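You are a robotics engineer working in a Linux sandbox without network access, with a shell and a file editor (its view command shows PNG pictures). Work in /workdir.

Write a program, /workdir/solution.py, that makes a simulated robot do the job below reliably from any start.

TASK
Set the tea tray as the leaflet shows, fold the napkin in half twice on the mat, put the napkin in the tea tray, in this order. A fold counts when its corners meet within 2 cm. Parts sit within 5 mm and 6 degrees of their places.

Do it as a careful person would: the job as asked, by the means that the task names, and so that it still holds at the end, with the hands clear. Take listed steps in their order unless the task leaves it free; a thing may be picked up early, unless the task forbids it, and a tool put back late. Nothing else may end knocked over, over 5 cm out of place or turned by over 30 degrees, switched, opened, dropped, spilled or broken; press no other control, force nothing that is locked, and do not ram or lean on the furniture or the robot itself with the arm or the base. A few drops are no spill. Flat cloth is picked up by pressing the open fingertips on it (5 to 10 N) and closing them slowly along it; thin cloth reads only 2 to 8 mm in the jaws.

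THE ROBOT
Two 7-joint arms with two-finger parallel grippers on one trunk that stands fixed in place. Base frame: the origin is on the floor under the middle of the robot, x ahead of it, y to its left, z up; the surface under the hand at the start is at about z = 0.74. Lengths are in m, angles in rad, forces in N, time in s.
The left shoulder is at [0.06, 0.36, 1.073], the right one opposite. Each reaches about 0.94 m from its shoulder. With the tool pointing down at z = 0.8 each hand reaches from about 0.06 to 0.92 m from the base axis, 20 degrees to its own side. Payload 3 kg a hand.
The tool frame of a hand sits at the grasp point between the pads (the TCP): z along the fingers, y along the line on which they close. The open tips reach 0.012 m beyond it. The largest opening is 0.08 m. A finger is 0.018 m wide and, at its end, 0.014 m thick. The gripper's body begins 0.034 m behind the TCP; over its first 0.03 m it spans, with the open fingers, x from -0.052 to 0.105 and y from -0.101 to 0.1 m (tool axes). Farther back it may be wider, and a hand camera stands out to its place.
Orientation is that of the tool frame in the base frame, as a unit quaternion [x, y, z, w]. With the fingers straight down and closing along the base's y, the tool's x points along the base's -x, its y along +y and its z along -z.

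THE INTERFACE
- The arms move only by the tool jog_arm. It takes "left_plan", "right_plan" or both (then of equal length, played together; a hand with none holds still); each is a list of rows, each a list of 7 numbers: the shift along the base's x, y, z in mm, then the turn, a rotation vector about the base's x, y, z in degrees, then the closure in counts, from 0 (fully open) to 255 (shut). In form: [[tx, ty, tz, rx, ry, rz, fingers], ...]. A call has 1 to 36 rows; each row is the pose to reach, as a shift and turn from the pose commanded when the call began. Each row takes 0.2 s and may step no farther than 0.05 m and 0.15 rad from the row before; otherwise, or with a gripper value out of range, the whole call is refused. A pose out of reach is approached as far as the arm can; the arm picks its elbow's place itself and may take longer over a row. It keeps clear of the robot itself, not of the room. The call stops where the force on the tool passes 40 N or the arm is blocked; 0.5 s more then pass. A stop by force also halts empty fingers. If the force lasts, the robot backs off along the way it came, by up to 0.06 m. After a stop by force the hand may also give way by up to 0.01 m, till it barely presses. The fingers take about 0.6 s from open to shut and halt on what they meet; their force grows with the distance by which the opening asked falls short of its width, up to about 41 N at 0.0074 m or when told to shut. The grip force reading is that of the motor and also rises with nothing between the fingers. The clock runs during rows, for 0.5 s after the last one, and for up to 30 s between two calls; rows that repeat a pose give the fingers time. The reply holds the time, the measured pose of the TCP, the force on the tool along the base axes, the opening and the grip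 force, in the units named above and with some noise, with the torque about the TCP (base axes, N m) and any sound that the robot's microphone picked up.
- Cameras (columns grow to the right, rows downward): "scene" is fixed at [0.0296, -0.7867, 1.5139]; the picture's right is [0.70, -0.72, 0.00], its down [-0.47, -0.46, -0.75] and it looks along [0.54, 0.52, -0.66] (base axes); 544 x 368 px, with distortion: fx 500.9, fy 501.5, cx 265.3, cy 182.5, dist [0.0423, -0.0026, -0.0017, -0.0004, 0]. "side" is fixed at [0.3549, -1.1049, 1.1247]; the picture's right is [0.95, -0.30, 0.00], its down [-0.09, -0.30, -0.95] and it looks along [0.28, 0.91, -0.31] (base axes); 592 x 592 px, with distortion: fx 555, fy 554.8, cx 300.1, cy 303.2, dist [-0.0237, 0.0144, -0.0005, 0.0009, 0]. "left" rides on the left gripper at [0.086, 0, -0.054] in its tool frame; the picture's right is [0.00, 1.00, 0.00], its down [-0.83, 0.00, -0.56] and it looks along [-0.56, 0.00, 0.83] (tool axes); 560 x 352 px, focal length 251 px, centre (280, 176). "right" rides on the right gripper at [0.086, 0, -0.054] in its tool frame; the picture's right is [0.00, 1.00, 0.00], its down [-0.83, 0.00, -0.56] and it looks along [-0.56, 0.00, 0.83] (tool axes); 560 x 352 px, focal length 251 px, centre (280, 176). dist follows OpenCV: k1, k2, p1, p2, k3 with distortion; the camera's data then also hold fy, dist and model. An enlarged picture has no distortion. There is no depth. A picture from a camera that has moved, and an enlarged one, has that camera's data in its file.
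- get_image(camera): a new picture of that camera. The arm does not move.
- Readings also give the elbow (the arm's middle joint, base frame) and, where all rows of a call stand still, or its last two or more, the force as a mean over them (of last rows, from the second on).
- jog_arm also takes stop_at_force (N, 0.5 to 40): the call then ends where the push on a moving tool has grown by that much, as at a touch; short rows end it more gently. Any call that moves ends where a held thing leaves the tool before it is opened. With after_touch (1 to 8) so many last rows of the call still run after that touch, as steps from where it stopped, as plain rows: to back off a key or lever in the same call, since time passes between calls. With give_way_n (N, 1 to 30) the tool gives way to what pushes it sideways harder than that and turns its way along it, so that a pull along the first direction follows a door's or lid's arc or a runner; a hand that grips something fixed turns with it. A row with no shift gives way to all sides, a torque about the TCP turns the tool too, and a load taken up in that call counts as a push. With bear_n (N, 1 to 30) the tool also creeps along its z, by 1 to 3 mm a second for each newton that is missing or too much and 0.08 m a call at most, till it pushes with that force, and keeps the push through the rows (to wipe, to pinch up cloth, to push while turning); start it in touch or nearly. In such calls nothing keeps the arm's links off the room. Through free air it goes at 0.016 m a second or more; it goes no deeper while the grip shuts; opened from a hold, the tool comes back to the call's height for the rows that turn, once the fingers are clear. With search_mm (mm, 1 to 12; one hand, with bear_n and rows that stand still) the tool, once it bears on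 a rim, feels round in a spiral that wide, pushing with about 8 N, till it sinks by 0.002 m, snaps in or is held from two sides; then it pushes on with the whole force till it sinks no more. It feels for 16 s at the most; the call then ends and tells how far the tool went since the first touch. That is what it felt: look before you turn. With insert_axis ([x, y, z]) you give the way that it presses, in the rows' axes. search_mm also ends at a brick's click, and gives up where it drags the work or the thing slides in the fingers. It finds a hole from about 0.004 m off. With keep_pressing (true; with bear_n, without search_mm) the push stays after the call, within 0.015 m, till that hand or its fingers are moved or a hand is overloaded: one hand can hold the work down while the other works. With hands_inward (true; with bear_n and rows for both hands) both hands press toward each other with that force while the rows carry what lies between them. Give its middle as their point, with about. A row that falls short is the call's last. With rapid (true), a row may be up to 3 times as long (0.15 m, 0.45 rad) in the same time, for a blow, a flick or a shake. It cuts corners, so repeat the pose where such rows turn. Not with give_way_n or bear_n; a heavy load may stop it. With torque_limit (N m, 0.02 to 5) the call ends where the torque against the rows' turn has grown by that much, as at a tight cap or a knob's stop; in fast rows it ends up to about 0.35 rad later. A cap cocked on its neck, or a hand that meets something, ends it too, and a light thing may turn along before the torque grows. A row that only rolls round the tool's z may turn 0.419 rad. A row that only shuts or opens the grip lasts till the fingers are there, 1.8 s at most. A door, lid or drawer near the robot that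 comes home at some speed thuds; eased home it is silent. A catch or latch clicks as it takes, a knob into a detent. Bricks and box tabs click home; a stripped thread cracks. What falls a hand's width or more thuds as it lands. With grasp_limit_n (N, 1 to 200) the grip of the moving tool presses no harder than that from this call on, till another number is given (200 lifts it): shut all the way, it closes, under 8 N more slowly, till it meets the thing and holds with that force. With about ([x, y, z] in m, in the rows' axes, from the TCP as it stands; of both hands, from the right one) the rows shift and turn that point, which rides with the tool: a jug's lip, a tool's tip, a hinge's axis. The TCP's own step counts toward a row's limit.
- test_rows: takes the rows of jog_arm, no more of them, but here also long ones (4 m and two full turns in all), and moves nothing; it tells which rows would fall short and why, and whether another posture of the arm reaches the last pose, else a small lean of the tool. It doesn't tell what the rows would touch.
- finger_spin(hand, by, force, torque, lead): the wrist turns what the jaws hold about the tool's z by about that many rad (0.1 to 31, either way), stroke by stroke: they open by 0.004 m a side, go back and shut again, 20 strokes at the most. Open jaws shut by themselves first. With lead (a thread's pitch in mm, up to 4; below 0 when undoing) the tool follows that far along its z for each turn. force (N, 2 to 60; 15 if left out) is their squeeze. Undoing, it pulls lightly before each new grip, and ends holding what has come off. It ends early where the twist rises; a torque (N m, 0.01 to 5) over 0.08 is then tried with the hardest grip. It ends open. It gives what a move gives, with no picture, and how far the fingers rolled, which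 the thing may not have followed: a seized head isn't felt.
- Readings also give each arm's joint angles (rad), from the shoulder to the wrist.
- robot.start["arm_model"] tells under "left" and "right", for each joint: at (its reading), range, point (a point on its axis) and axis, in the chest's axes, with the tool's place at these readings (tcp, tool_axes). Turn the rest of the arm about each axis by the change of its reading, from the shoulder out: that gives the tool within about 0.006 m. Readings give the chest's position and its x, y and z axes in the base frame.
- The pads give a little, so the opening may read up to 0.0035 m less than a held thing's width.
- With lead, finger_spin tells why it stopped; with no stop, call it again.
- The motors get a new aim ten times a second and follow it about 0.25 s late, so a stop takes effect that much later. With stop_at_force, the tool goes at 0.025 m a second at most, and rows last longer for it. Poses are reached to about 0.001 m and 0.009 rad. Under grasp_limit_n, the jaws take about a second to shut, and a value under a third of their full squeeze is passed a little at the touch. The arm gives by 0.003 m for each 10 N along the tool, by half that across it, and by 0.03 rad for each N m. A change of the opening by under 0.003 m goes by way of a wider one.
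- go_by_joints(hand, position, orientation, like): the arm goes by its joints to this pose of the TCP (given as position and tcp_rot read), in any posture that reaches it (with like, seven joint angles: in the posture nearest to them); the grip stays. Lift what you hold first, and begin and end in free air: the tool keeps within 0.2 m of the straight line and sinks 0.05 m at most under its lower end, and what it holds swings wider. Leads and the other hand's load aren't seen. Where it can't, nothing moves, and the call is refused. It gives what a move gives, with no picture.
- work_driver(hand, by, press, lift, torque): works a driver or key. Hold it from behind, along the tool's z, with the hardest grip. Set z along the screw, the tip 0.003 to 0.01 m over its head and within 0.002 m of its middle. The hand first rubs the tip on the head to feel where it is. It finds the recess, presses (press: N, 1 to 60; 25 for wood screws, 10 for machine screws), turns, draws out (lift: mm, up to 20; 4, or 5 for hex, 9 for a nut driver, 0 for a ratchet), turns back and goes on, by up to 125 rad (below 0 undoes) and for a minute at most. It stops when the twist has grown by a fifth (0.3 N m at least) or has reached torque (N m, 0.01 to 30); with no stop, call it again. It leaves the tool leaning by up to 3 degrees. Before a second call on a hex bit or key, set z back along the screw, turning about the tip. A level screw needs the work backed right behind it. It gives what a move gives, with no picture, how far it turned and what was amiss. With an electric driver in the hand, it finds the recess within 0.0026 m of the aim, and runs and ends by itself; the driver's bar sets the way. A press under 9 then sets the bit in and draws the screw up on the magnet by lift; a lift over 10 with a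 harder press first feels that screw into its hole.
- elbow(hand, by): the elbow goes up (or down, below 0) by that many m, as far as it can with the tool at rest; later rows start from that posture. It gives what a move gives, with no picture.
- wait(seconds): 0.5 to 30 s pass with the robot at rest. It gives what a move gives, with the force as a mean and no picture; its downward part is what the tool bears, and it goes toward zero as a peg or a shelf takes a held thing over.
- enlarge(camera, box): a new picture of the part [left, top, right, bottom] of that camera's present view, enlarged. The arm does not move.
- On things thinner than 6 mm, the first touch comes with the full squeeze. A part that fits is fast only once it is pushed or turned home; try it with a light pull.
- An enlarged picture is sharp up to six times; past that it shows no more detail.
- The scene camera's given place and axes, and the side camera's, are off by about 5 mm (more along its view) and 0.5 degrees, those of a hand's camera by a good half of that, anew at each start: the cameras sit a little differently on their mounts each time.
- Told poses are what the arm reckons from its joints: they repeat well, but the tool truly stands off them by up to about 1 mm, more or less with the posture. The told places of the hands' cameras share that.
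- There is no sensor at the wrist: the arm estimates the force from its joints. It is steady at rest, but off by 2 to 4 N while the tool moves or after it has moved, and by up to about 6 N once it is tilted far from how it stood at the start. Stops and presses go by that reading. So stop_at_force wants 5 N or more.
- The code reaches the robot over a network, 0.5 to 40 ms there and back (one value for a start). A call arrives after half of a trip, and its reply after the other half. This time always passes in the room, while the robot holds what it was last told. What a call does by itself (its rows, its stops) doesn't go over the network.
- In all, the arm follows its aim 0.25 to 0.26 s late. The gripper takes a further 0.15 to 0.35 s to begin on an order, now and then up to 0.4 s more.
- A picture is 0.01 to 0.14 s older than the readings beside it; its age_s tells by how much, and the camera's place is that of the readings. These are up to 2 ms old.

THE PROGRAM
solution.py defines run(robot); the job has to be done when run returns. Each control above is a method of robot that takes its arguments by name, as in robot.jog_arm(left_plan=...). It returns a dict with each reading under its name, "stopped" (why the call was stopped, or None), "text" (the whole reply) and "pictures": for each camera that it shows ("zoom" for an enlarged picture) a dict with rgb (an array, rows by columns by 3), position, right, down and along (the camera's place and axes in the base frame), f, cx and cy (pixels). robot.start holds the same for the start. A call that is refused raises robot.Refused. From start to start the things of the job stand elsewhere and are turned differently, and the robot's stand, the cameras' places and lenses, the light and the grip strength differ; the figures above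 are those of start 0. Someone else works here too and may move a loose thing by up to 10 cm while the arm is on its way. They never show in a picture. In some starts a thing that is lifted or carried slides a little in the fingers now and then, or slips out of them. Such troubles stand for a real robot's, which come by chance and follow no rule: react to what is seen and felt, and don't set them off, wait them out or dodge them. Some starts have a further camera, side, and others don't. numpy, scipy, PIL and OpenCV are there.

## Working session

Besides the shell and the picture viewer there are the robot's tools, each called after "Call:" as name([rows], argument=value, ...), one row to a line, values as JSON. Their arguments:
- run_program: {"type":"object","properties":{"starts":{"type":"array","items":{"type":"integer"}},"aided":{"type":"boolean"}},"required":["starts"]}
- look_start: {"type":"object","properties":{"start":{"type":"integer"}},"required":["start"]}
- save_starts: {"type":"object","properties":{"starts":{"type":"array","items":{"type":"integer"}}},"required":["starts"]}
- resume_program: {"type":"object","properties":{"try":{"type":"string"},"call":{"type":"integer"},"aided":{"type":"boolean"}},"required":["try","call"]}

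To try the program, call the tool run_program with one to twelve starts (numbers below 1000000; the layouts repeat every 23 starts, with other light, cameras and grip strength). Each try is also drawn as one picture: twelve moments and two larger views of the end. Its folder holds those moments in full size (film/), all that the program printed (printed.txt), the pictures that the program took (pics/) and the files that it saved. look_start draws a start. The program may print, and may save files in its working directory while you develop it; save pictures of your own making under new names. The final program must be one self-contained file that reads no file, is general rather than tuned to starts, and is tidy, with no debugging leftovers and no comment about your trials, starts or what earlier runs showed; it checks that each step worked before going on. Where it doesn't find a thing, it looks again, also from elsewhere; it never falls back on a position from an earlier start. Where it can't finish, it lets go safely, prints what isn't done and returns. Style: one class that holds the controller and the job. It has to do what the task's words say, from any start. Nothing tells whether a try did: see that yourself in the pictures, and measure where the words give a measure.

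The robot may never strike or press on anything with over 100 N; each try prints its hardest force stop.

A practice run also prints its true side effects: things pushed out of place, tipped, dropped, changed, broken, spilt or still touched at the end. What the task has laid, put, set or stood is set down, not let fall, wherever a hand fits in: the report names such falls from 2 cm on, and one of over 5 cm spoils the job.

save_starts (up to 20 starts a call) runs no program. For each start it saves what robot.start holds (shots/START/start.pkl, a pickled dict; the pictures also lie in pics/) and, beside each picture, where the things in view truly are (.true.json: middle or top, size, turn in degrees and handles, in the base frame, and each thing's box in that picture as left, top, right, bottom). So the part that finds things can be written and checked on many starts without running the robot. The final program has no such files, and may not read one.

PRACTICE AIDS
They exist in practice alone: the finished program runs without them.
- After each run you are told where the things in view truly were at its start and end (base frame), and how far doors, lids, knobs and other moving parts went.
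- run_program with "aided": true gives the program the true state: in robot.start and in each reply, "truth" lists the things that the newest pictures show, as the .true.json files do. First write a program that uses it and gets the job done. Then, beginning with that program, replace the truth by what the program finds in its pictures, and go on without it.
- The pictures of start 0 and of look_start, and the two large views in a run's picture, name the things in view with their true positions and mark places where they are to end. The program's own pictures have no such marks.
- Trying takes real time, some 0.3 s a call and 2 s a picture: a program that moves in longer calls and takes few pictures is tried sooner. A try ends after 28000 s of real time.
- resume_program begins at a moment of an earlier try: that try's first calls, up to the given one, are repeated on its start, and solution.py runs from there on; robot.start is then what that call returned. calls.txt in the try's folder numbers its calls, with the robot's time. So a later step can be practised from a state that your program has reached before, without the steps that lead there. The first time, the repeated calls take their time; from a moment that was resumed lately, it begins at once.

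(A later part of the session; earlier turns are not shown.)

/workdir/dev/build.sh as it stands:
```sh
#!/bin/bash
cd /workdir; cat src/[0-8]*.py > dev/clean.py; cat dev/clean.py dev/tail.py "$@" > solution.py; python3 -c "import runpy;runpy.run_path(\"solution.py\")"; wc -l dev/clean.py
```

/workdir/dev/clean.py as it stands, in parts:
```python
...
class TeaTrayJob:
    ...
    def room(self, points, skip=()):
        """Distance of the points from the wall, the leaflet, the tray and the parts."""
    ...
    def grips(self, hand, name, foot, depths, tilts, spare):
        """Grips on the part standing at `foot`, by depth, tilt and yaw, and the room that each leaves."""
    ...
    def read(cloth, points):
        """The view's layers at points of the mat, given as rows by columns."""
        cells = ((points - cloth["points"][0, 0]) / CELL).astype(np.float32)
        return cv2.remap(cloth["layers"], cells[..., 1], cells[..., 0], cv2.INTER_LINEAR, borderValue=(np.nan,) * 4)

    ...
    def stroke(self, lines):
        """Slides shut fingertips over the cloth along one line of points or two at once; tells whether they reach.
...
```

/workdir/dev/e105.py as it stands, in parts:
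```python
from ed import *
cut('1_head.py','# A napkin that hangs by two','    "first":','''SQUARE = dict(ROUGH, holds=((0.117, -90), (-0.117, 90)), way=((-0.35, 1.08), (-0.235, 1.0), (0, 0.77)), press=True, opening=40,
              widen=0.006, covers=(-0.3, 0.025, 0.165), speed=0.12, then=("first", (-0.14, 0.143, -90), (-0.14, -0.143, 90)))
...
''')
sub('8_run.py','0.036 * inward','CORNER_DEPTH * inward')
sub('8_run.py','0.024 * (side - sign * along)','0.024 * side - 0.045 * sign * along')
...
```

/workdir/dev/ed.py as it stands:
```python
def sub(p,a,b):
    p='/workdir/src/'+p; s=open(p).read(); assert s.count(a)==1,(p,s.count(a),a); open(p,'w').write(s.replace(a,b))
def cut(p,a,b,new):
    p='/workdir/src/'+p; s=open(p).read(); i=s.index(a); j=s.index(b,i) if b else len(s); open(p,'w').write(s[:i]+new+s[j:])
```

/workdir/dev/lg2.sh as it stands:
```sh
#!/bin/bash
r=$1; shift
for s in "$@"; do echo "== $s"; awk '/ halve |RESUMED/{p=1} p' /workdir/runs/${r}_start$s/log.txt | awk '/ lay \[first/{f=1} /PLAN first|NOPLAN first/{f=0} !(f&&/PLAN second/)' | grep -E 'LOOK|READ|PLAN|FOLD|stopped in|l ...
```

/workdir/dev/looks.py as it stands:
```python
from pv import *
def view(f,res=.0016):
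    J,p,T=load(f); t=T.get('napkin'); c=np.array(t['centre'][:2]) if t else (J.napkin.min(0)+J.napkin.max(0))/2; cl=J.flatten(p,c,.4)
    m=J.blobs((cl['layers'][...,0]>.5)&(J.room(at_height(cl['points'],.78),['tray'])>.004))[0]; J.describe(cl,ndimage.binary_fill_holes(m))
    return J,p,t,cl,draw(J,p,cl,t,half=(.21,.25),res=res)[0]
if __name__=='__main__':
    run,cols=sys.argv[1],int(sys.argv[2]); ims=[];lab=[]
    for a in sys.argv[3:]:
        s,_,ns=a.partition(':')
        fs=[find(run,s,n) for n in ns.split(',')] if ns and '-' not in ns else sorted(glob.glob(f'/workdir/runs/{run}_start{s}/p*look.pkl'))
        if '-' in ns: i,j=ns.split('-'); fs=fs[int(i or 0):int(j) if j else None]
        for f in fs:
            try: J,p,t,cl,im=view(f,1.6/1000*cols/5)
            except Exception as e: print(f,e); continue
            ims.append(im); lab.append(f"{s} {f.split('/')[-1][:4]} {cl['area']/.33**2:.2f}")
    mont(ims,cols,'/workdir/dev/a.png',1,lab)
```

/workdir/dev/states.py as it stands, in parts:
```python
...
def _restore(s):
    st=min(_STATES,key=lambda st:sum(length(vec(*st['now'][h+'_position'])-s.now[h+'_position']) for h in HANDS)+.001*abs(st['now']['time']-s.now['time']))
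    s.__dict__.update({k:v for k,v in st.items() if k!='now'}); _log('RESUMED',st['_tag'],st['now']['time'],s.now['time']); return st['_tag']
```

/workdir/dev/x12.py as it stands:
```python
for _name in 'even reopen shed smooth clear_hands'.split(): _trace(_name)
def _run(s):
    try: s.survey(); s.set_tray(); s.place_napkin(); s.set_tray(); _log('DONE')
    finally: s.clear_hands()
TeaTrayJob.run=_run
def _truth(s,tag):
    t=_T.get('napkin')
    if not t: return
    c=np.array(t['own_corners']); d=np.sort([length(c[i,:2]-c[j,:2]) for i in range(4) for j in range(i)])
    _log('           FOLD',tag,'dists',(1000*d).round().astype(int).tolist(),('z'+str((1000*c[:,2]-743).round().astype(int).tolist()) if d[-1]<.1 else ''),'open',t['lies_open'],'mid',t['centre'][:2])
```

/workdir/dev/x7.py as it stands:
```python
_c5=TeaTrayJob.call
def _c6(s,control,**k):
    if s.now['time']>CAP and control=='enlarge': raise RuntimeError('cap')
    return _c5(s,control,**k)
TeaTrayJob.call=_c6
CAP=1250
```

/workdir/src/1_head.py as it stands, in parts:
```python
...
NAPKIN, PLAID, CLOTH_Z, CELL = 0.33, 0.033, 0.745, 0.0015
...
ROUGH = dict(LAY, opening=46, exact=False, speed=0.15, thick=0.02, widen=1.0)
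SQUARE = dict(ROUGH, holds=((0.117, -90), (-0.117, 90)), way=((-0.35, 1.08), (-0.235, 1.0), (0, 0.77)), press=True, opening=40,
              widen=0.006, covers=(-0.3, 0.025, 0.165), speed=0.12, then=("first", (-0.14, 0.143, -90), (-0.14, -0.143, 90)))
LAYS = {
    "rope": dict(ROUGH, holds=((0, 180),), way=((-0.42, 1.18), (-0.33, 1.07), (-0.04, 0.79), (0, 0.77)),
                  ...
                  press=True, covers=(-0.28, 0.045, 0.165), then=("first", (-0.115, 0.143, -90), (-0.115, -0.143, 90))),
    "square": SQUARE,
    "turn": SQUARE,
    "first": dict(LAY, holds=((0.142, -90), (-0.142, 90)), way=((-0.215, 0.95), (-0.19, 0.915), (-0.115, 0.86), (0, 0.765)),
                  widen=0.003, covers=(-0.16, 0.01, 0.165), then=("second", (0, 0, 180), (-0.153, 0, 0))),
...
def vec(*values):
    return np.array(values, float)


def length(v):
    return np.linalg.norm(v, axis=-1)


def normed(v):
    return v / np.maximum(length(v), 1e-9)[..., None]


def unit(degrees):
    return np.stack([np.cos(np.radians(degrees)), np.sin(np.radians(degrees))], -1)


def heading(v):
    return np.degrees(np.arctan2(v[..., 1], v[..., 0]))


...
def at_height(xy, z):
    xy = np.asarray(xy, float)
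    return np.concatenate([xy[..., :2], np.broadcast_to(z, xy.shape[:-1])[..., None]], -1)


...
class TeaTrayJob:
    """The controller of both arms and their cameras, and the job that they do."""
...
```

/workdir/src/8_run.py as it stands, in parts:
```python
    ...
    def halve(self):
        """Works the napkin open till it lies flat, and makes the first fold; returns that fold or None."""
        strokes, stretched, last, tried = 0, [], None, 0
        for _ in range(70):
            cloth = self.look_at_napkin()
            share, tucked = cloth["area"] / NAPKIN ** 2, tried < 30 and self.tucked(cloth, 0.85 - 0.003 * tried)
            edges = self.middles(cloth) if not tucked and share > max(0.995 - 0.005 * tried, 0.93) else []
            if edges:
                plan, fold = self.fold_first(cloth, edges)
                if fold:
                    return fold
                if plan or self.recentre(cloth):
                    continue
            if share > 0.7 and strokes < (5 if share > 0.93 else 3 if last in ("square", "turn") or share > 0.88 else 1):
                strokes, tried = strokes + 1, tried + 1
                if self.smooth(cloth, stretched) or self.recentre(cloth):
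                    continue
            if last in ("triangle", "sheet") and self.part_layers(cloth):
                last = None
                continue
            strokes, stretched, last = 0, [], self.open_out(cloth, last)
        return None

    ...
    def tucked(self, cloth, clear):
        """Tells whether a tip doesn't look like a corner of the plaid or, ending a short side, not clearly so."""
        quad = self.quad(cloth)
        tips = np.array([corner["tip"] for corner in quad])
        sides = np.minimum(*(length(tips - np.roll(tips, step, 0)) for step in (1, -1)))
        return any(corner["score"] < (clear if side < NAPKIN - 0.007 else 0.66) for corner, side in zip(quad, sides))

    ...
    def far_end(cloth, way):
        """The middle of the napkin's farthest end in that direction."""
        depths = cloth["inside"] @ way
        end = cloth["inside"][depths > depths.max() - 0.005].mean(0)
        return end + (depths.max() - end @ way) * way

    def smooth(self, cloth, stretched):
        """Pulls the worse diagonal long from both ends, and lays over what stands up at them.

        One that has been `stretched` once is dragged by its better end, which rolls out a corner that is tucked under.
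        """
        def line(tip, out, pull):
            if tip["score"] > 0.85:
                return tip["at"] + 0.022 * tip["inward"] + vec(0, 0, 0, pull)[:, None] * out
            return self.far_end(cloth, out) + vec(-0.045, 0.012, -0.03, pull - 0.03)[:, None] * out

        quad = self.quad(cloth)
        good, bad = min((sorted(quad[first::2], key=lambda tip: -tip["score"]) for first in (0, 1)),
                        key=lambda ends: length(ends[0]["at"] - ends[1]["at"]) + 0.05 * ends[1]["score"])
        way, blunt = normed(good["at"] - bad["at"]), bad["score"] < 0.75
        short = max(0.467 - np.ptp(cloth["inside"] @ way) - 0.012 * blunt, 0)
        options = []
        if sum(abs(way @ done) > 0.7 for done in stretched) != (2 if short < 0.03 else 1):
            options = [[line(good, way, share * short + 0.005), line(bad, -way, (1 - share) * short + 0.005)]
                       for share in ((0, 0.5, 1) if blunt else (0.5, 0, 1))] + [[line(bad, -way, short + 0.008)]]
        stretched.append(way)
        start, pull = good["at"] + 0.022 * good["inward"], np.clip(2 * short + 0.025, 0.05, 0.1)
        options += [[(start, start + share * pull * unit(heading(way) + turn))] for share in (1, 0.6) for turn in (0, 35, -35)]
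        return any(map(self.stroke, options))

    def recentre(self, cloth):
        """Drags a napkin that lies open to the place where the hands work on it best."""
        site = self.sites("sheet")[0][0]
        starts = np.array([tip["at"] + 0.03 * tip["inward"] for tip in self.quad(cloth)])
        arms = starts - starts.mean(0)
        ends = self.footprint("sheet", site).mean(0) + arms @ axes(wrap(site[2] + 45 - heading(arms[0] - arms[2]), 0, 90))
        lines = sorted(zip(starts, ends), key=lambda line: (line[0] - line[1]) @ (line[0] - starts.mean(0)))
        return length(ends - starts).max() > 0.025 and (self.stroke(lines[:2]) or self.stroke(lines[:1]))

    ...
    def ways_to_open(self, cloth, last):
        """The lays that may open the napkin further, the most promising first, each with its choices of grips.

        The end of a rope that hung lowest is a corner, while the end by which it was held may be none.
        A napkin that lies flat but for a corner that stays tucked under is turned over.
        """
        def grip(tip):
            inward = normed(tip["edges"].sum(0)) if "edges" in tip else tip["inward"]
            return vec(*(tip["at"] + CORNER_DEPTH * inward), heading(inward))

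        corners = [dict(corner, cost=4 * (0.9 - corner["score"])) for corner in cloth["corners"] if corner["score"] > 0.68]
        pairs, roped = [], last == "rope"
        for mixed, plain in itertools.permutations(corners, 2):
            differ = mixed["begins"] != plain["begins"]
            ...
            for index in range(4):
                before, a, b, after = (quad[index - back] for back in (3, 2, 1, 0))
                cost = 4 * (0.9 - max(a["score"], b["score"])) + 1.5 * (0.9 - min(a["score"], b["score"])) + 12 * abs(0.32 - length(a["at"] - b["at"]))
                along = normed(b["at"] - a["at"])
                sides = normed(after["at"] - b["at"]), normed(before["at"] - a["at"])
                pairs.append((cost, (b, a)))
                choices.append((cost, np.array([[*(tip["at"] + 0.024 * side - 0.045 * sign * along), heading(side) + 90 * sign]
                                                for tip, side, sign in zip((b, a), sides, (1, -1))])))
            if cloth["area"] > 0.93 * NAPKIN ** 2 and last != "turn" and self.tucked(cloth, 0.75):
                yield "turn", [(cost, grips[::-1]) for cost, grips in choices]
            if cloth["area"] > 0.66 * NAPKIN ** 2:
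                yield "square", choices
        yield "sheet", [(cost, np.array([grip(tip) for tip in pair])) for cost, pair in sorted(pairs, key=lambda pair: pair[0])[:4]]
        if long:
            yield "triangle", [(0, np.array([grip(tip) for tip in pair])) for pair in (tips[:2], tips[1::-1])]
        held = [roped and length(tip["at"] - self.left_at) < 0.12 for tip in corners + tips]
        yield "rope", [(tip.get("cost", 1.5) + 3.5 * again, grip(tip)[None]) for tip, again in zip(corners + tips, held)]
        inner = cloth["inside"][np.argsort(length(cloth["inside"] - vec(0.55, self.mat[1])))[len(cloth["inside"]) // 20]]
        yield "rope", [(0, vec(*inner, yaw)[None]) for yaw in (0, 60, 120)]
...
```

Call:
resume_program(try="100_start54", call=197, aided=true)

```text
start 54: the program ran to its end; ended at 434 s after 29 calls; force stops 0; side effects: none; picture: runs/107_start54/film.png
truly, at the start (base frame, m): tea tray middle [0.728, 0.393, 0.751], turned -45.0 degrees; tea caddy middle [0.607, -0.414, 0.776], turned -32.0 degrees; sugar tin middle [0.874, -0.491, 0.767], turned 142.0 degrees; milk powder tin middle [0.726, -0.421, 0.765], turned -179.0 degrees; enamel cup middle [0.675, -0.512, 0.771], turned -76.0 degrees; napkin middle [0.714, -0.093, 0.761], its own corners [[0.746, -0.165, 0.747], [0.746, -0.072, 0.744], [0.695, -0.044, 0.787], [0.662, -0.191, 0.744]], 28% lying open; mat top [0.73, -0.095, 0.743], turned 90.0 degrees; tea tray top [0.701, 0.42, 0.746], turned -45.0 degrees; tea tray leaflet middle [0.388, 0.068, 0.873], turned 92.0 degrees
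truly, at the end (base frame, m): tea tray middle [0.728, 0.393, 0.751], turned -45.0 degrees; tea caddy middle [0.872, 0.389, 0.782], turned -32.0 degrees; sugar tin middle [0.827, 0.342, 0.773], turned 120.0 degrees; milk powder tin middle [0.781, 0.296, 0.771], turned -179.0 degrees; enamel cup middle [0.735, 0.248, 0.777], turned -78.0 degrees; napkin middle [0.707, -0.106, 0.748], its own corners [[0.895, -0.012, 0.744], [0.593, 0.047, 0.745], [0.516, -0.22, 0.758], [0.823, -0.275, 0.744]], 72% lying open; mat top [0.73, -0.095, 0.743], turned 90.0 degrees; tea tray top [0.701, 0.42, 0.746], turned -45.0 degrees; tea tray leaflet middle [0.388, 0.068, 0.873], turned 92.0 degrees
```

```bash
cd /workdir/dev; grep -E 'NOTE|stopped|Error' ../runs/107_start54/log.txt | cut -c1-150; python3 looks.py 107 4 54:1,2,4,6; python3 -c "
import cv2;a=cv2.imread('a.png');cv2.imwrite('a.png',cv2.resize(a,None,fx=.85,fy=.85,interpolation=cv2.INTER_AREA))"
```

```text
NOTE rim [ 0.8143 -0.1917] score 0.4 true [-12.  -3.] z 1 sides [315. 317. 453.]
NOTE mat [ 0.7303 -0.0932  0.1352] [0.1849 0.2498]
NOTE True
NOTE rim [ 0.784  -0.3788] score 0.4 true [-8. -3.] z -2 sides [315. 312. 449.]
NOTE True
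NOTE rim [ 0.7972 -0.335 ] score 0.9 true [ 3. -4.] z 1 sides [307. 317. 430.]
NOTE True
NOTE rim [ 0.8247 -0.2707] score 0.91 true [ 3. -4.] z 1 sides [312. 273. 396.]
```

View /workdir/dev/a.png

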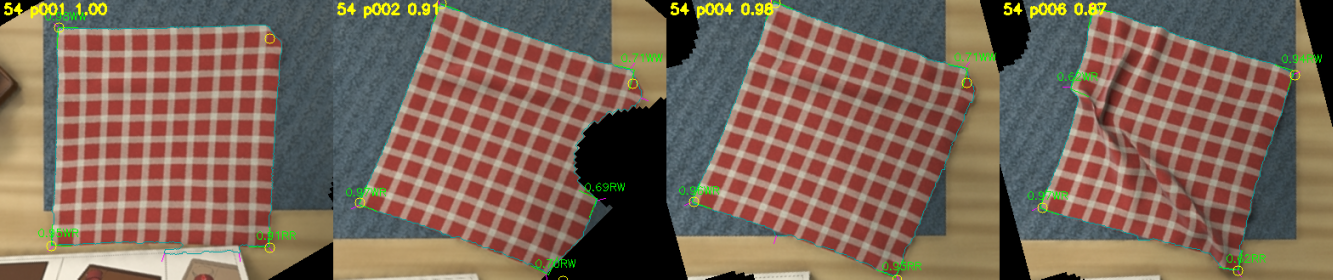

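```bash
cd /workdir/dev; cat > e108.py <<'E'
from ed import *
cut('1_head.py','SQUARE = dict(','LAYS = {','')
sub('1_head.py','''    "square": SQUARE,
    "turn": SQUARE,
''','''    "square": dict(ROUGH, holds=((0.117, -90), (-0.117, 90)), way=((-0.35, 1.08), (-0.235, 1.0), (0, 0.77)),
                   press=True, opening=40, widen=0.006, covers=(-0.3, 0.025, 0.165), speed=0.12,
                   then=("first", (-0.14, 0.143, -90), (-0.14, -0.143, 90))),
''')
sub('8_run.py','''            if cloth["area"] > 0.93 * NAPKIN ** 2 and last != "turn" and self.tucked(cloth, 0.75):
                yield "turn", [(cost, grips[::-1]) for cost, grips in choices]
''','')
sub('8_run.py','''        A napkin that lies flat but for a corner that stays tucked under is turned over.
''','')
sub('8_run.py','(5 if share > 0.93 else 3 if last in ("square", "turn") or share > 0.88 else 1)','(8 if share > 0.93 else 4 if last == "square" or share > 0.86 else 2)')
cut('8_run.py','    def smooth(self','    def recentre','''    def smooth(self, cloth, treated):
        """Pulls the worse diagonal long from both ends, and lays over what stands up at them.

        One that has been `treated` before is dragged by its better end, which rolls out a flap that lies under the other.
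        """
        def line(tip, out, pull):
            if tip["score"] > 0.85:
                return tip["at"] + 0.022 * tip["inward"] + vec(0, 0, 0, pull)[:, None] * out
            return self.far_end(cloth, out) + vec(-0.045, 0.012, -0.03, pull - 0.03)[:, None] * out

        quad = self.quad(cloth)
        good, bad = min((sorted(quad[first::2], key=lambda tip: -tip["score"]) for first in (0, 1)),
                        key=lambda ends: length(ends[0]["at"] - ends[1]["at"]) + 0.08 * ends[1]["score"])
        way, blunt = normed(good["at"] - bad["at"]), bad["score"] < 0.78
        short = max(0.467 - np.ptp(cloth["inside"] @ way) - 0.012 * blunt, 0)
        turn = sum(abs(way @ before) > 0.7 for before in treated) % 3
        treated.append(way)
        if blunt and turn and short < 0.035 and self.unhook(cloth, way, turn == 1):
            return True
        stretches = [[line(good, way, share * short + 0.005), line(bad, -way, (1 - share) * short + 0.005)]
                     for share in ((0, 0.5, 1) if blunt else (0.5, 0, 1))] + [[line(bad, -way, short + 0.008)]]
        start, pull = good["at"] + 0.022 * good["inward"], np.clip(2 * short + 0.025, 0.05, 0.1)
        drags = [[(start, start + share * pull * unit(heading(way) + swing))] for share in (1, 0.6) for swing in (0, 35, -35)]
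        return any(map(self.stroke, drags + stretches if blunt and turn == 2 else stretches + drags))

    def unhook(self, cloth, way, may_leave):
        """Draws a corner that is bent under like a hook off the mat or, if it lies there, back on: the mat's edge pulls it open.

        The way leads from that corner across the napkin. Tells whether a stroke was made.
        """
        hook, normals = self.far_end(cloth, -way), unit(self.mat[2] + vec(0, 90, 180, 270))
        beyond = normals @ (hook - self.mat[:2]) - np.tile(self.mat_half, 2)
        edge, options = beyond.argmax(), []
        if beyond[edge] > 0.018:
            for share, (swing, span) in itertools.product((1, 0.75, 0.5), ((0, 0.41), (40, 0.29), (-40, 0.29))):
                along = unit(heading(way) + swing)
                start, slant = hook + share * span * along, -along @ normals[edge]
                if slant > 0.45:
                    options.append((0.2 * (1 - share) - 0.05 * slant, start, (beyond[edge] + 0.03) / slant * along))
        elif may_leave:
            for edge, blend in itertools.product(np.flatnonzero(normals @ way < -0.3), (0.6, 0, -0.4)):
                along = normed(normals[edge] - blend * way)
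                shift = (0.04 - beyond[edge]) / (along @ normals[edge]) * along
                brushed = max(0.01 - self.room(at_height(self.napkin + shift, CLOTH_Z + 0.01)).min(), 0)
                options.append((length(shift) + 4 * brushed + 0.04 * abs(blend - 0.6), hook + 0.035 * way, shift))
        return any(self.stroke([(start, start + shift)]) for _, start, shift in sorted(options, key=lambda option: option[0]))

''')
s=open('/workdir/src/8_run.py').read().replace('stretched','treated'); open('/workdir/src/8_run.py','w').write(s)
E
python3 e108.py; sed -i "s/for _name in 'even reopen shed smooth clear_hands'/for _name in 'even reopen shed smooth unhook clear_hands'/" x12.py; sed -i 's/CAP=1250/CAP=1300/' x7.py; sed -i 's/(recentre|halve|stow|reopen|shed)/(recentre|halve|stow|reopen|shed|unhook)/g' lg2.sh
cat > x35.py <<'E'
def _run(s):
    tag=_restore(s); s.halve()
TeaTrayJob.run=_run
CAP=470
E
cd ..; dev/build.sh dev/c1.py dev/x12.py dev/x7.py dev/states.py dev/x35.py
```

```text
1998 dev/clean.py
```

Call:
resume_program(try="100_start54", call=197, aided=true)

```text
start 54: the program ran to its end; ended at 481 s after 45 calls; force stops 0; side effects: none; picture: runs/108_start54/film.png
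truly, at the start (base frame, m): tea tray middle [0.728, 0.393, 0.751], turned -45.0 degrees; tea caddy middle [0.607, -0.414, 0.776], turned -32.0 degrees; sugar tin middle [0.874, -0.491, 0.767], turned 142.0 degrees; milk powder tin middle [0.726, -0.421, 0.765], turned -179.0 degrees; enamel cup middle [0.675, -0.512, 0.771], turned -76.0 degrees; napkin middle [0.714, -0.093, 0.761], its own corners [[0.746, -0.165, 0.747], [0.746, -0.072, 0.744], [0.695, -0.044, 0.787], [0.662, -0.191, 0.744]], 28% lying open; mat top [0.73, -0.095, 0.743], turned 90.0 degrees; tea tray top [0.701, 0.42, 0.746], turned -45.0 degrees; tea tray leaflet middle [0.388, 0.068, 0.873], turned 92.0 degrees
truly, at the end (base frame, m): tea tray middle [0.728, 0.393, 0.751], turned -45.0 degrees; tea caddy middle [0.872, 0.389, 0.782], turned -32.0 degrees; sugar tin middle [0.827, 0.342, 0.773], turned 120.0 degrees; milk powder tin middle [0.781, 0.296, 0.771], turned -179.0 degrees; enamel cup middle [0.735, 0.248, 0.777], turned -78.0 degrees; napkin middle [0.684, -0.002, 0.745], its own corners [[0.856, 0.06, 0.745], [0.862, 0.063, 0.744], [0.616, -0.168, 0.747], [0.618, -0.176, 0.744]], 52% lying open; mat top [0.73, -0.095, 0.743], turned 90.0 degrees; tea tray top [0.701, 0.42, 0.746], turned -45.0 degrees; tea tray leaflet middle [0.388, 0.068, 0.873], turned 92.0 degrees
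```

```bash
cd /workdir/dev; ./lg2.sh 108 54; grep -E ' stroke \[' ../runs/108_start54/log.txt | cut -c1-140
```

```text
== 54
 halve
386 p1 1.00 (.97 .95 .89 .65) d315,317,459 S
404 p2 1.00 (.98 .94 .90 .65) d316,317,458 unhookxx S
427 p5 .99 (.95 .97 .90 .70) d316,317,457 unhookx S
442 p7 1.00 (.98 .96 .86 .93) d325,329,475 first:1.03

 386.5 #199     stroke [[[[0.508, 0.1277], [0.508, 0.1277], [0.508, 0.1277], [0.5044, 0.1312]], [[0.784, -0.1588], [0.8247, -0.1987], [0.794
 404.6 #210       stroke [[[[0.7902, -0.1667], [0.9306, -0.2078]]]] 
 404.6 #210       stroke [[[[0.7902, -0.1667], [0.9305, -0.1664]]]] 
 404.6 #210       stroke [[[[0.7902, -0.1667], [0.8482, -0.3581]]]] 
 427.1 #221       stroke [[[[0.9032, -0.0892], [0.9108, -0.0247]]]] 
 427.1 #221       stroke [[[[0.6443, -0.0342], [0.6021, 0.0302]]]] 
```

```bash
cd /workdir; dev/build.sh dev/c1.py dev/x12.py dev/x7.py; rm -rf /tmp/src_109; cp -r src /tmp/src_109
```

```text
1998 dev/clean.py
```

Call:
run_program(starts=[46,47,48,50,51,54,57,59,60,63,66,67], aided=true)

```text
start 46: the program ran to its end; ended at 1319 s after 636 calls; force stops 2, the hardest at 40 N; side effects: none; picture: runs/109_start46/film.png
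truly, at the start (base frame, m): tea tray middle [0.597, -0.429, 0.751], turned 28.0 degrees; tea caddy middle [0.768, 0.355, 0.776], turned -107.0 degrees; sugar tin middle [0.587, 0.372, 0.767], turned 173.0 degrees; milk powder tin middle [0.488, 0.379, 0.765], turned 177.0 degrees; enamel cup middle [0.672, 0.409, 0.771], turned 69.0 degrees; napkin middle [0.58, 0.03, 0.762], its own corners [[0.534, 0.124, 0.744], [0.552, 0.016, 0.744], [0.627, 0.014, 0.773], [0.614, 0.112, 0.747]], 24% lying open; mat top [0.57, 0.045, 0.743], turned -90.0 degrees; tea tray top [0.564, -0.446, 0.746], turned 28.0 degrees; tea tray leaflet middle [0.925, -0.056, 0.873], turned -87.0 degrees
truly, at the end (base frame, m): tea tray middle [0.597, -0.429, 0.751], turned 28.0 degrees; tea caddy middle [0.646, -0.292, 0.782], turned -108.0 degrees; sugar tin middle [0.676, -0.351, 0.773], turned 173.0 degrees; milk powder tin middle [0.706, -0.405, 0.771], turned -145.0 degrees; enamel cup middle [0.736, -0.465, 0.777], turned 107.0 degrees; napkin middle [0.588, 0.048, 0.747], its own corners [[0.441, 0.196, 0.749], [0.422, -0.106, 0.746], [0.751, -0.112, 0.747], [0.749, 0.186, 0.744]], 88% lying open; mat top [0.57, 0.045, 0.743], turned -90.0 degrees; tea tray top [0.564, -0.446, 0.746], turned 28.0 degrees
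RuntimeError('cap')

start 47: the program ran to its end; ended at 1327 s after 575 calls; force stops 0; side effects: none; picture: runs/109_start47/film.png
truly, at the start (base frame, m): tea tray middle [0.684, 0.454, 0.751], turned -78.0 degrees; tea caddy middle [0.867, -0.374, 0.776], turned -127.0 degrees; sugar tin middle [0.777, -0.448, 0.767], turned 17.0 degrees; milk powder tin middle [0.691, -0.345, 0.765], turned 46.0 degrees; enamel cup middle [0.564, -0.432, 0.771], turned 130.0 degrees; napkin middle [0.728, -0.033, 0.761], its own corners [[0.774, -0.114, 0.745], [0.736, -0.011, 0.744], [0.603, 0.085, 0.745], [0.727, -0.104, 0.744]], 29% lying open; mat top [0.73, -0.045, 0.743], turned 90.0 degrees; tea tray top [0.676, 0.492, 0.746], turned -78.0 degrees; tea tray leaflet middle [0.378, 0.017, 0.873], turned 91.0 degrees
truly, at the end (base frame, m): tea tray middle [0.633, 0.473, 0.751], turned -82.0 degrees; tea caddy middle [0.747, 0.381, 0.782], turned -130.0 degrees; sugar tin middle [0.683, 0.372, 0.773], turned 74.0 degrees; milk powder tin middle [0.62, 0.361, 0.771], turned 64.0 degrees; enamel cup middle [0.55, 0.35, 0.777], turned 92.0 degrees; napkin middle [0.724, -0.07, 0.754], its own corners [[0.766, -0.06, 0.744], [0.787, -0.219, 0.744], [0.742, -0.023, 0.744], [0.646, 0.117, 0.758]], 39% lying open; mat top [0.73, -0.045, 0.743], turned 90.0 degrees; tea tray top [0.628, 0.51, 0.746], turned -82.0 degrees; tea tray leaflet middle [0.378, 0.017, 0.873], turned 91.0 degrees
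RuntimeError('cap')

start 48: the program ran to its end; ended at 1358 s after 604 calls; force stops 4, the hardest at 44 N; side effects: none; picture: runs/109_start48/film.png
truly, at the start (base frame, m): tea tray middle [0.731, 0.408, 0.751], turned -26.0 degrees; tea caddy middle [0.552, -0.465, 0.776], turned 92.0 degrees; sugar tin middle [0.766, -0.436, 0.767], turned 144.0 degrees; milk powder tin middle [0.892, -0.476, 0.765], turned 69.0 degrees; enamel cup middle [0.676, -0.463, 0.771], turned -82.0 degrees; napkin middle [0.714, -0.052, 0.762], its own corners [[0.793, -0.143, 0.744], [0.757, -0.035, 0.744], [0.72, 0.043, 0.749], [0.647, -0.117, 0.744]], 28% lying open; mat top [0.73, -0.095, 0.743], turned 90.0 degrees; tea tray top [0.697, 0.425, 0.746], turned -26.0 degrees; tea tray leaflet middle [0.416, -0.031, 0.873], turned 91.0 degrees
truly, at the end (base frame, m): tea tray middle [0.731, 0.408, 0.751], turned -26.0 degrees; tea caddy middle [0.872, 0.449, 0.782], turned -176.0 degrees; sugar tin middle [0.842, 0.392, 0.773], turned 145.0 degrees; milk powder tin middle [0.814, 0.334, 0.771], turned 174.0 degrees; enamel cup middle [0.786, 0.273, 0.777], turned -82.0 degrees; napkin middle [0.704, -0.103, 0.755], its own corners [[0.688, -0.096, 0.754], [0.75, -0.306, 0.757], [0.688, -0.107, 0.744], [0.663, 0.111, 0.744]], 51% lying open; mat top [0.73, -0.095, 0.743], turned 90.0 degrees; tea tray top [0.697, 0.425, 0.746], turned -26.0 degrees; tea tray leaflet middle [0.413, -0.045, 0.873], turned 91.0 degrees
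RuntimeError('cap')

start 50: the program ran to its end; ended at 1349 s after 564 calls; force stops 2, the hardest at 40 N; side effects: none; picture: runs/109_start50/film.png
truly, at the start (base frame, m): tea tray middle [0.698, 0.378, 0.751], turned 105.0 degrees; tea caddy middle [0.536, -0.421, 0.776], turned 146.0 degrees; sugar tin middle [0.739, -0.474, 0.767], turned 135.0 degrees; milk powder tin middle [0.846, -0.482, 0.765], turned -22.0 degrees; enamel cup middle [0.644, -0.411, 0.771], turned -82.0 degrees; napkin middle [0.751, -0.073, 0.761], its own corners [[0.847, -0.113, 0.752], [0.792, -0.038, 0.744], [0.681, 0.076, 0.744], [0.717, -0.169, 0.744]], 31% lying open; mat top [0.73, -0.095, 0.743], turned 90.0 degrees; tea tray top [0.708, 0.341, 0.746], turned 105.0 degrees; tea tray leaflet middle [0.385, 0.062, 0.873], turned 93.0 degrees
truly, at the end (base frame, m): tea tray middle [0.698, 0.378, 0.751], turned 105.0 degrees; tea caddy middle [0.576, 0.455, 0.782], turned 146.0 degrees; sugar tin middle [0.638, 0.471, 0.773], turned 150.0 degrees; milk powder tin middle [0.699, 0.49, 0.771], turned -21.0 degrees; enamel cup middle [0.764, 0.506, 0.777], turned -75.0 degrees; napkin middle [0.715, -0.152, 0.756], its own corners [[0.668, 0.004, 0.745], [0.727, -0.021, 0.76], [0.69, -0.196, 0.745], [0.681, -0.155, 0.771]], 30% lying open; mat top [0.73, -0.095, 0.743], turned 90.0 degrees; tea tray top [0.708, 0.341, 0.746], turned 105.0 degrees; tea tray leaflet middle [0.385, 0.062, 0.873], turned 93.0 degrees
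RuntimeError('cap')

start 51: the program ran to its end; ended at 1313 s after 583 calls; force stops 1, the hardest at 50 N; side effects: none; picture: runs/109_start51/film.png
truly, at the start (base frame, m): tea tray middle [0.637, 0.391, 0.751], turned 179.0 degrees; tea caddy middle [0.519, -0.362, 0.776], turned -153.0 degrees; sugar tin middle [0.727, -0.33, 0.767], turned 19.0 degrees; milk powder tin middle [0.916, -0.387, 0.765], turned 103.0 degrees; enamel cup middle [0.696, -0.436, 0.771], turned 84.0 degrees; napkin middle [0.742, -0.022, 0.762], its own corners [[0.837, -0.035, 0.748], [0.761, 0.011, 0.743], [0.693, 0.004, 0.777], [0.753, -0.072, 0.744]], 25% lying open; tea tray top [0.675, 0.391, 0.746], turned 179.0 degrees; tea tray leaflet middle [0.393, -0.007, 0.873], turned 98.0 degrees
truly, at the end (base frame, m): tea tray middle [0.633, 0.387, 0.751], turned 179.0 degrees; tea caddy middle [0.523, 0.291, 0.782], turned -145.0 degrees; sugar tin middle [0.526, 0.356, 0.773], turned 109.0 degrees; milk powder tin middle [0.528, 0.418, 0.771], turned -153.0 degrees; enamel cup middle [0.53, 0.486, 0.777], turned 98.0 degrees; napkin middle [0.722, 0.049, 0.744], its own corners [[0.887, -0.111, 0.745], [0.556, -0.115, 0.744], [0.553, 0.212, 0.744], [0.887, 0.217, 0.741]], 98% lying open; mat top [0.73, -0.045, 0.743], turned 90.0 degrees; tea tray top [0.671, 0.386, 0.746], turned 179.0 degrees
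RuntimeError('cap')

start 54: the program ran to its end; ended at 874 s after 395 calls; force stops 0; side effects: none; picture: runs/109_start54/film.png
truly, at the start (base frame, m): tea tray middle [0.728, 0.393, 0.751], turned -45.0 degrees; tea caddy middle [0.607, -0.414, 0.776], turned -32.0 degrees; sugar tin middle [0.874, -0.491, 0.767], turned 142.0 degrees; milk powder tin middle [0.726, -0.421, 0.765], turned -179.0 degrees; enamel cup middle [0.675, -0.512, 0.771], turned -76.0 degrees; napkin middle [0.714, -0.093, 0.761], its own corners [[0.746, -0.165, 0.747], [0.746, -0.072, 0.744], [0.695, -0.044, 0.787], [0.662, -0.191, 0.744]], 28% lying open; mat top [0.73, -0.095, 0.743], turned 90.0 degrees; tea tray top [0.701, 0.42, 0.746], turned -45.0 degrees; tea tray leaflet middle [0.388, 0.068, 0.873], turned 92.0 degrees
truly, at the end (base frame, m): tea tray middle [0.728, 0.393, 0.751], turned -45.0 degrees; tea caddy middle [0.874, 0.388, 0.782], turned -29.0 degrees; sugar tin middle [0.826, 0.342, 0.773], turned 113.0 degrees; milk powder tin middle [0.781, 0.296, 0.771], turned -179.0 degrees; enamel cup middle [0.734, 0.249, 0.777], turned -77.0 degrees; napkin middle [0.732, 0.439, 0.749], its own corners [[0.745, 0.33, 0.756], [0.742, 0.328, 0.755], [0.76, 0.33, 0.748], [0.754, 0.333, 0.756]], 26% lying open; mat top [0.73, -0.095, 0.743], turned 90.0 degrees; tea tray top [0.701, 0.42, 0.746], turned -45.0 degrees; tea tray leaflet middle [0.385, 0.068, 0.873], turned 92.0 degrees

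start 57: the program ran to its end; ended at 771 s after 389 calls; force stops 1, the hardest at 40 N; side effects: none; picture: runs/109_start57/film.png
truly, at the start (base frame, m): tea tray middle [0.548, -0.404, 0.751], turned 172.0 degrees; tea caddy middle [0.77, 0.335, 0.776], turned -170.0 degrees; sugar tin middle [0.45, 0.493, 0.767], turned 98.0 degrees; milk powder tin middle [0.387, 0.396, 0.765], turned -17.0 degrees; enamel cup middle [0.546, 0.462, 0.771], turned 140.0 degrees; napkin middle [0.504, 0.121, 0.762], its own corners [[0.453, 0.215, 0.744], [0.474, 0.104, 0.744], [0.527, 0.075, 0.791], [0.548, 0.222, 0.744]], 27% lying open; mat top [0.52, 0.095, 0.743], turned -90.0 degrees; tea tray top [0.586, -0.41, 0.746], turned 172.0 degrees; tea tray leaflet middle [0.874, 0.035, 0.873], turned -88.0 degrees
truly, at the end (base frame, m): tea tray middle [0.548, -0.404, 0.751], turned 172.0 degrees; tea caddy middle [0.428, -0.486, 0.782], turned -176.0 degrees; sugar tin middle [0.438, -0.421, 0.773], turned 144.0 degrees; milk powder tin middle [0.447, -0.358, 0.771], turned -16.0 degrees; enamel cup middle [0.457, -0.292, 0.777], turned 140.0 degrees; napkin middle [0.597, -0.361, 0.75], its own corners [[0.639, -0.282, 0.771], [0.654, -0.284, 0.773], [0.651, -0.285, 0.762], [0.628, -0.28, 0.757]], 26% lying open; mat top [0.52, 0.095, 0.743], turned -90.0 degrees; tea tray top [0.586, -0.41, 0.746], turned 172.0 degrees

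start 59: the program ran to its end; ended at 1314 s after 579 calls; force stops 4, the hardest at 41 N; side effects: none; picture: runs/109_start59/film.png
truly, at the start (base frame, m): tea tray middle [0.761, 0.34, 0.751], turned -158.0 degrees; tea caddy middle [0.482, -0.402, 0.776], turned 44.0 degrees; sugar tin middle [0.798, -0.507, 0.767], turned 0.0 degrees; milk powder tin middle [0.89, -0.506, 0.765], turned 136.0 degrees; enamel cup middle [0.669, -0.447, 0.771], turned 129.0 degrees; napkin middle [0.8, -0.156, 0.761], its own corners [[0.921, -0.18, 0.749], [0.84, -0.112, 0.743], [0.739, -0.152, 0.797], [0.819, -0.285, 0.744]], 29% lying open; mat top [0.78, -0.145, 0.743], turned 90.0 degrees; tea tray top [0.796, 0.354, 0.746], turned -158.0 degrees; tea tray leaflet middle [0.439, 0.02, 0.873], turned 88.0 degrees
truly, at the end (base frame, m): tea tray middle [0.764, 0.338, 0.751], turned -159.0 degrees; tea caddy middle [0.701, 0.208, 0.782], turned 51.0 degrees; sugar tin middle [0.677, 0.267, 0.773], turned 0.0 degrees; milk powder tin middle [0.655, 0.328, 0.771], turned 84.0 degrees; enamel cup middle [0.631, 0.39, 0.777], turned 129.0 degrees; napkin middle [0.728, -0.144, 0.748], its own corners [[0.546, -0.027, 0.742], [0.63, -0.325, 0.744], [0.937, -0.243, 0.744], [0.819, 0.043, 0.744]], 81% lying open; mat top [0.78, -0.145, 0.743], turned 90.0 degrees; tea tray top [0.8, 0.351, 0.746], turned -159.0 degrees; tea tray leaflet middle [0.435, 0.02, 0.873], turned 88.0 degrees
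RuntimeError('cap')

start 60: the program ran to its end; ended at 792 s after 366 calls; force stops 1, the hardest at 40 N; side effects: none; picture: runs/109_start60/film.png
truly, at the start (base frame, m): tea tray middle [0.665, -0.427, 0.751], turned -84.0 degrees; tea caddy middle [0.876, 0.377, 0.776], turned 84.0 degrees; sugar tin middle [0.596, 0.391, 0.767], turned 93.0 degrees; milk powder tin middle [0.753, 0.453, 0.765], turned -23.0 degrees; enamel cup middle [0.506, 0.325, 0.771], turned 57.0 degrees; napkin middle [0.659, 0.07, 0.765], its own corners [[0.559, 0.096, 0.747], [0.631, 0.021, 0.743], [0.768, -0.003, 0.744], [0.641, 0.152, 0.744]], 25% lying open; mat top [0.67, 0.045, 0.743], turned -90.0 degrees; tea tray top [0.661, -0.389, 0.746], turned -84.0 degrees; tea tray leaflet middle [0.998, -0.149, 0.873], turned -95.0 degrees
truly, at the end (base frame, m): tea tray middle [0.665, -0.427, 0.751], turned -84.0 degrees; tea caddy middle [0.775, -0.523, 0.782], turned 85.0 degrees; sugar tin middle [0.71, -0.529, 0.773], turned -163.0 degrees; milk powder tin middle [0.645, -0.535, 0.771], turned -23.0 degrees; enamel cup middle [0.58, -0.544, 0.777], turned 57.0 degrees; napkin middle [0.678, -0.402, 0.75], its own corners [[0.572, -0.361, 0.75], [0.574, -0.366, 0.75], [0.575, -0.367, 0.747], [0.575, -0.366, 0.747]], 25% lying open; mat top [0.67, 0.045, 0.743], turned -90.0 degrees; tea tray top [0.661, -0.389, 0.746], turned -84.0 degrees

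start 63: the program ran to its end; ended at 1317 s after 569 calls; force stops 3, the hardest at 43 N; side effects: none; picture: runs/109_start63/film.png
truly, at the start (base frame, m): tea tray middle [0.704, 0.314, 0.751], turned -9.0 degrees; tea caddy middle [0.463, -0.37, 0.776], turned 135.0 degrees; sugar tin middle [0.743, -0.542, 0.767], turned -50.0 degrees; milk powder tin middle [0.592, -0.551, 0.765], turned -152.0 degrees; enamel cup middle [0.798, -0.448, 0.771], turned -68.0 degrees; napkin middle [0.73, -0.151, 0.761], its own corners [[0.795, -0.236, 0.749], [0.753, -0.134, 0.744], [0.699, -0.1, 0.801], [0.698, -0.251, 0.744]], 28% lying open; mat top [0.73, -0.145, 0.743], turned 90.0 degrees; tea tray top [0.666, 0.32, 0.746], turned -9.0 degrees; tea tray leaflet middle [0.396, -0.072, 0.873], turned 83.0 degrees
truly, at the end (base frame, m): tea tray middle [0.704, 0.314, 0.751], turned -9.0 degrees; tea caddy middle [0.825, 0.395, 0.782], turned 135.0 degrees; sugar tin middle [0.815, 0.331, 0.773], turned -50.0 degrees; milk powder tin middle [0.806, 0.266, 0.771], turned -151.0 degrees; enamel cup middle [0.794, 0.203, 0.777], turned -68.0 degrees; napkin middle [0.665, 0.018, 0.747], its own corners [[0.807, 0.075, 0.744], [0.816, -0.144, 0.753], [0.553, -0.125, 0.746], [0.62, 0.112, 0.741]], 75% lying open; mat top [0.73, -0.145, 0.743], turned 90.0 degrees; tea tray top [0.666, 0.32, 0.746], turned -9.0 degrees; tea tray leaflet middle [0.391, -0.072, 0.873], turned 84.0 degrees
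RuntimeError('cap')

start 66: the program ran to its end; ended at 729 s after 327 calls; force stops 1, the hardest at 40 N; side effects: none; picture: runs/109_start66/film.png
truly, at the start (base frame, m): tea tray middle [0.715, 0.281, 0.751], turned 28.0 degrees; tea caddy middle [0.829, -0.496, 0.776], turned 180.0 degrees; sugar tin middle [0.895, -0.574, 0.767], turned -169.0 degrees; milk powder tin middle [0.754, -0.525, 0.765], turned 163.0 degrees; enamel cup middle [0.79, -0.62, 0.771], turned -112.0 degrees; napkin middle [0.724, -0.12, 0.761], its own corners [[0.758, -0.211, 0.76], [0.76, -0.106, 0.744], [0.712, 0.041, 0.744], [0.663, -0.187, 0.744]], 30% lying open; mat top [0.73, -0.195, 0.743], turned 90.0 degrees; tea tray top [0.682, 0.264, 0.746], turned 28.0 degrees; tea tray leaflet middle [0.366, -0.138, 0.873], turned 89.0 degrees
truly, at the end (base frame, m): tea tray middle [0.714, 0.281, 0.751], turned 28.0 degrees; tea caddy middle [0.764, 0.418, 0.782], turned 179.0 degrees; sugar tin middle [0.794, 0.36, 0.773], turned 116.0 degrees; milk powder tin middle [0.823, 0.303, 0.771], turned 163.0 degrees; enamel cup middle [0.854, 0.245, 0.777], turned -51.0 degrees; napkin middle [0.676, 0.239, 0.75], its own corners [[0.68, 0.121, 0.747], [0.67, 0.127, 0.748], [0.678, 0.132, 0.75], [0.685, 0.131, 0.747]], 26% lying open; mat top [0.73, -0.195, 0.743], turned 90.0 degrees; tea tray top [0.68, 0.264, 0.746], turned 28.0 degrees; tea tray leaflet middle [0.364, -0.137, 0.873], turned 89.0 degrees

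start 67: the program ran to its end; ended at 697 s after 359 calls; force stops 0; side effects: none; picture: runs/109_start67/film.png
truly, at the start (base frame, m): tea tray middle [0.687, 0.353, 0.751], turned 158.0 degrees; tea caddy middle [0.527, -0.487, 0.776], turned -28.0 degrees; sugar tin middle [0.713, -0.503, 0.767], turned -19.0 degrees; milk powder tin middle [0.841, -0.55, 0.765], turned 166.0 degrees; enamel cup middle [0.718, -0.422, 0.771], turned -174.0 degrees; napkin middle [0.751, -0.171, 0.761], its own corners [[0.81, -0.255, 0.744], [0.8, -0.149, 0.744], [0.73, -0.128, 0.789], [0.709, -0.277, 0.744]], 28% lying open; mat top [0.73, -0.145, 0.743], turned 90.0 degrees; tea tray top [0.722, 0.339, 0.746], turned 158.0 degrees; tea tray leaflet middle [0.421, -0.066, 0.873], turned 88.0 degrees
truly, at the end (base frame, m): tea tray middle [0.687, 0.353, 0.751], turned 158.0 degrees; tea caddy middle [0.552, 0.303, 0.782], turned -9.0 degrees; sugar tin middle [0.577, 0.364, 0.773], turned 64.0 degrees; milk powder tin middle [0.599, 0.422, 0.771], turned 165.0 degrees; enamel cup middle [0.625, 0.485, 0.777], turned -174.0 degrees; napkin middle [0.752, 0.352, 0.749], its own corners [[0.779, 0.238, 0.747], [0.788, 0.252, 0.751], [0.795, 0.252, 0.747], [0.781, 0.241, 0.747]], 27% lying open; mat top [0.73, -0.145, 0.743], turned 90.0 degrees; tea tray top [0.722, 0.339, 0.746], turned 158.0 degrees; tea tray leaflet middle [0.421, -0.066, 0.873], turned 88.0 degrees
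```

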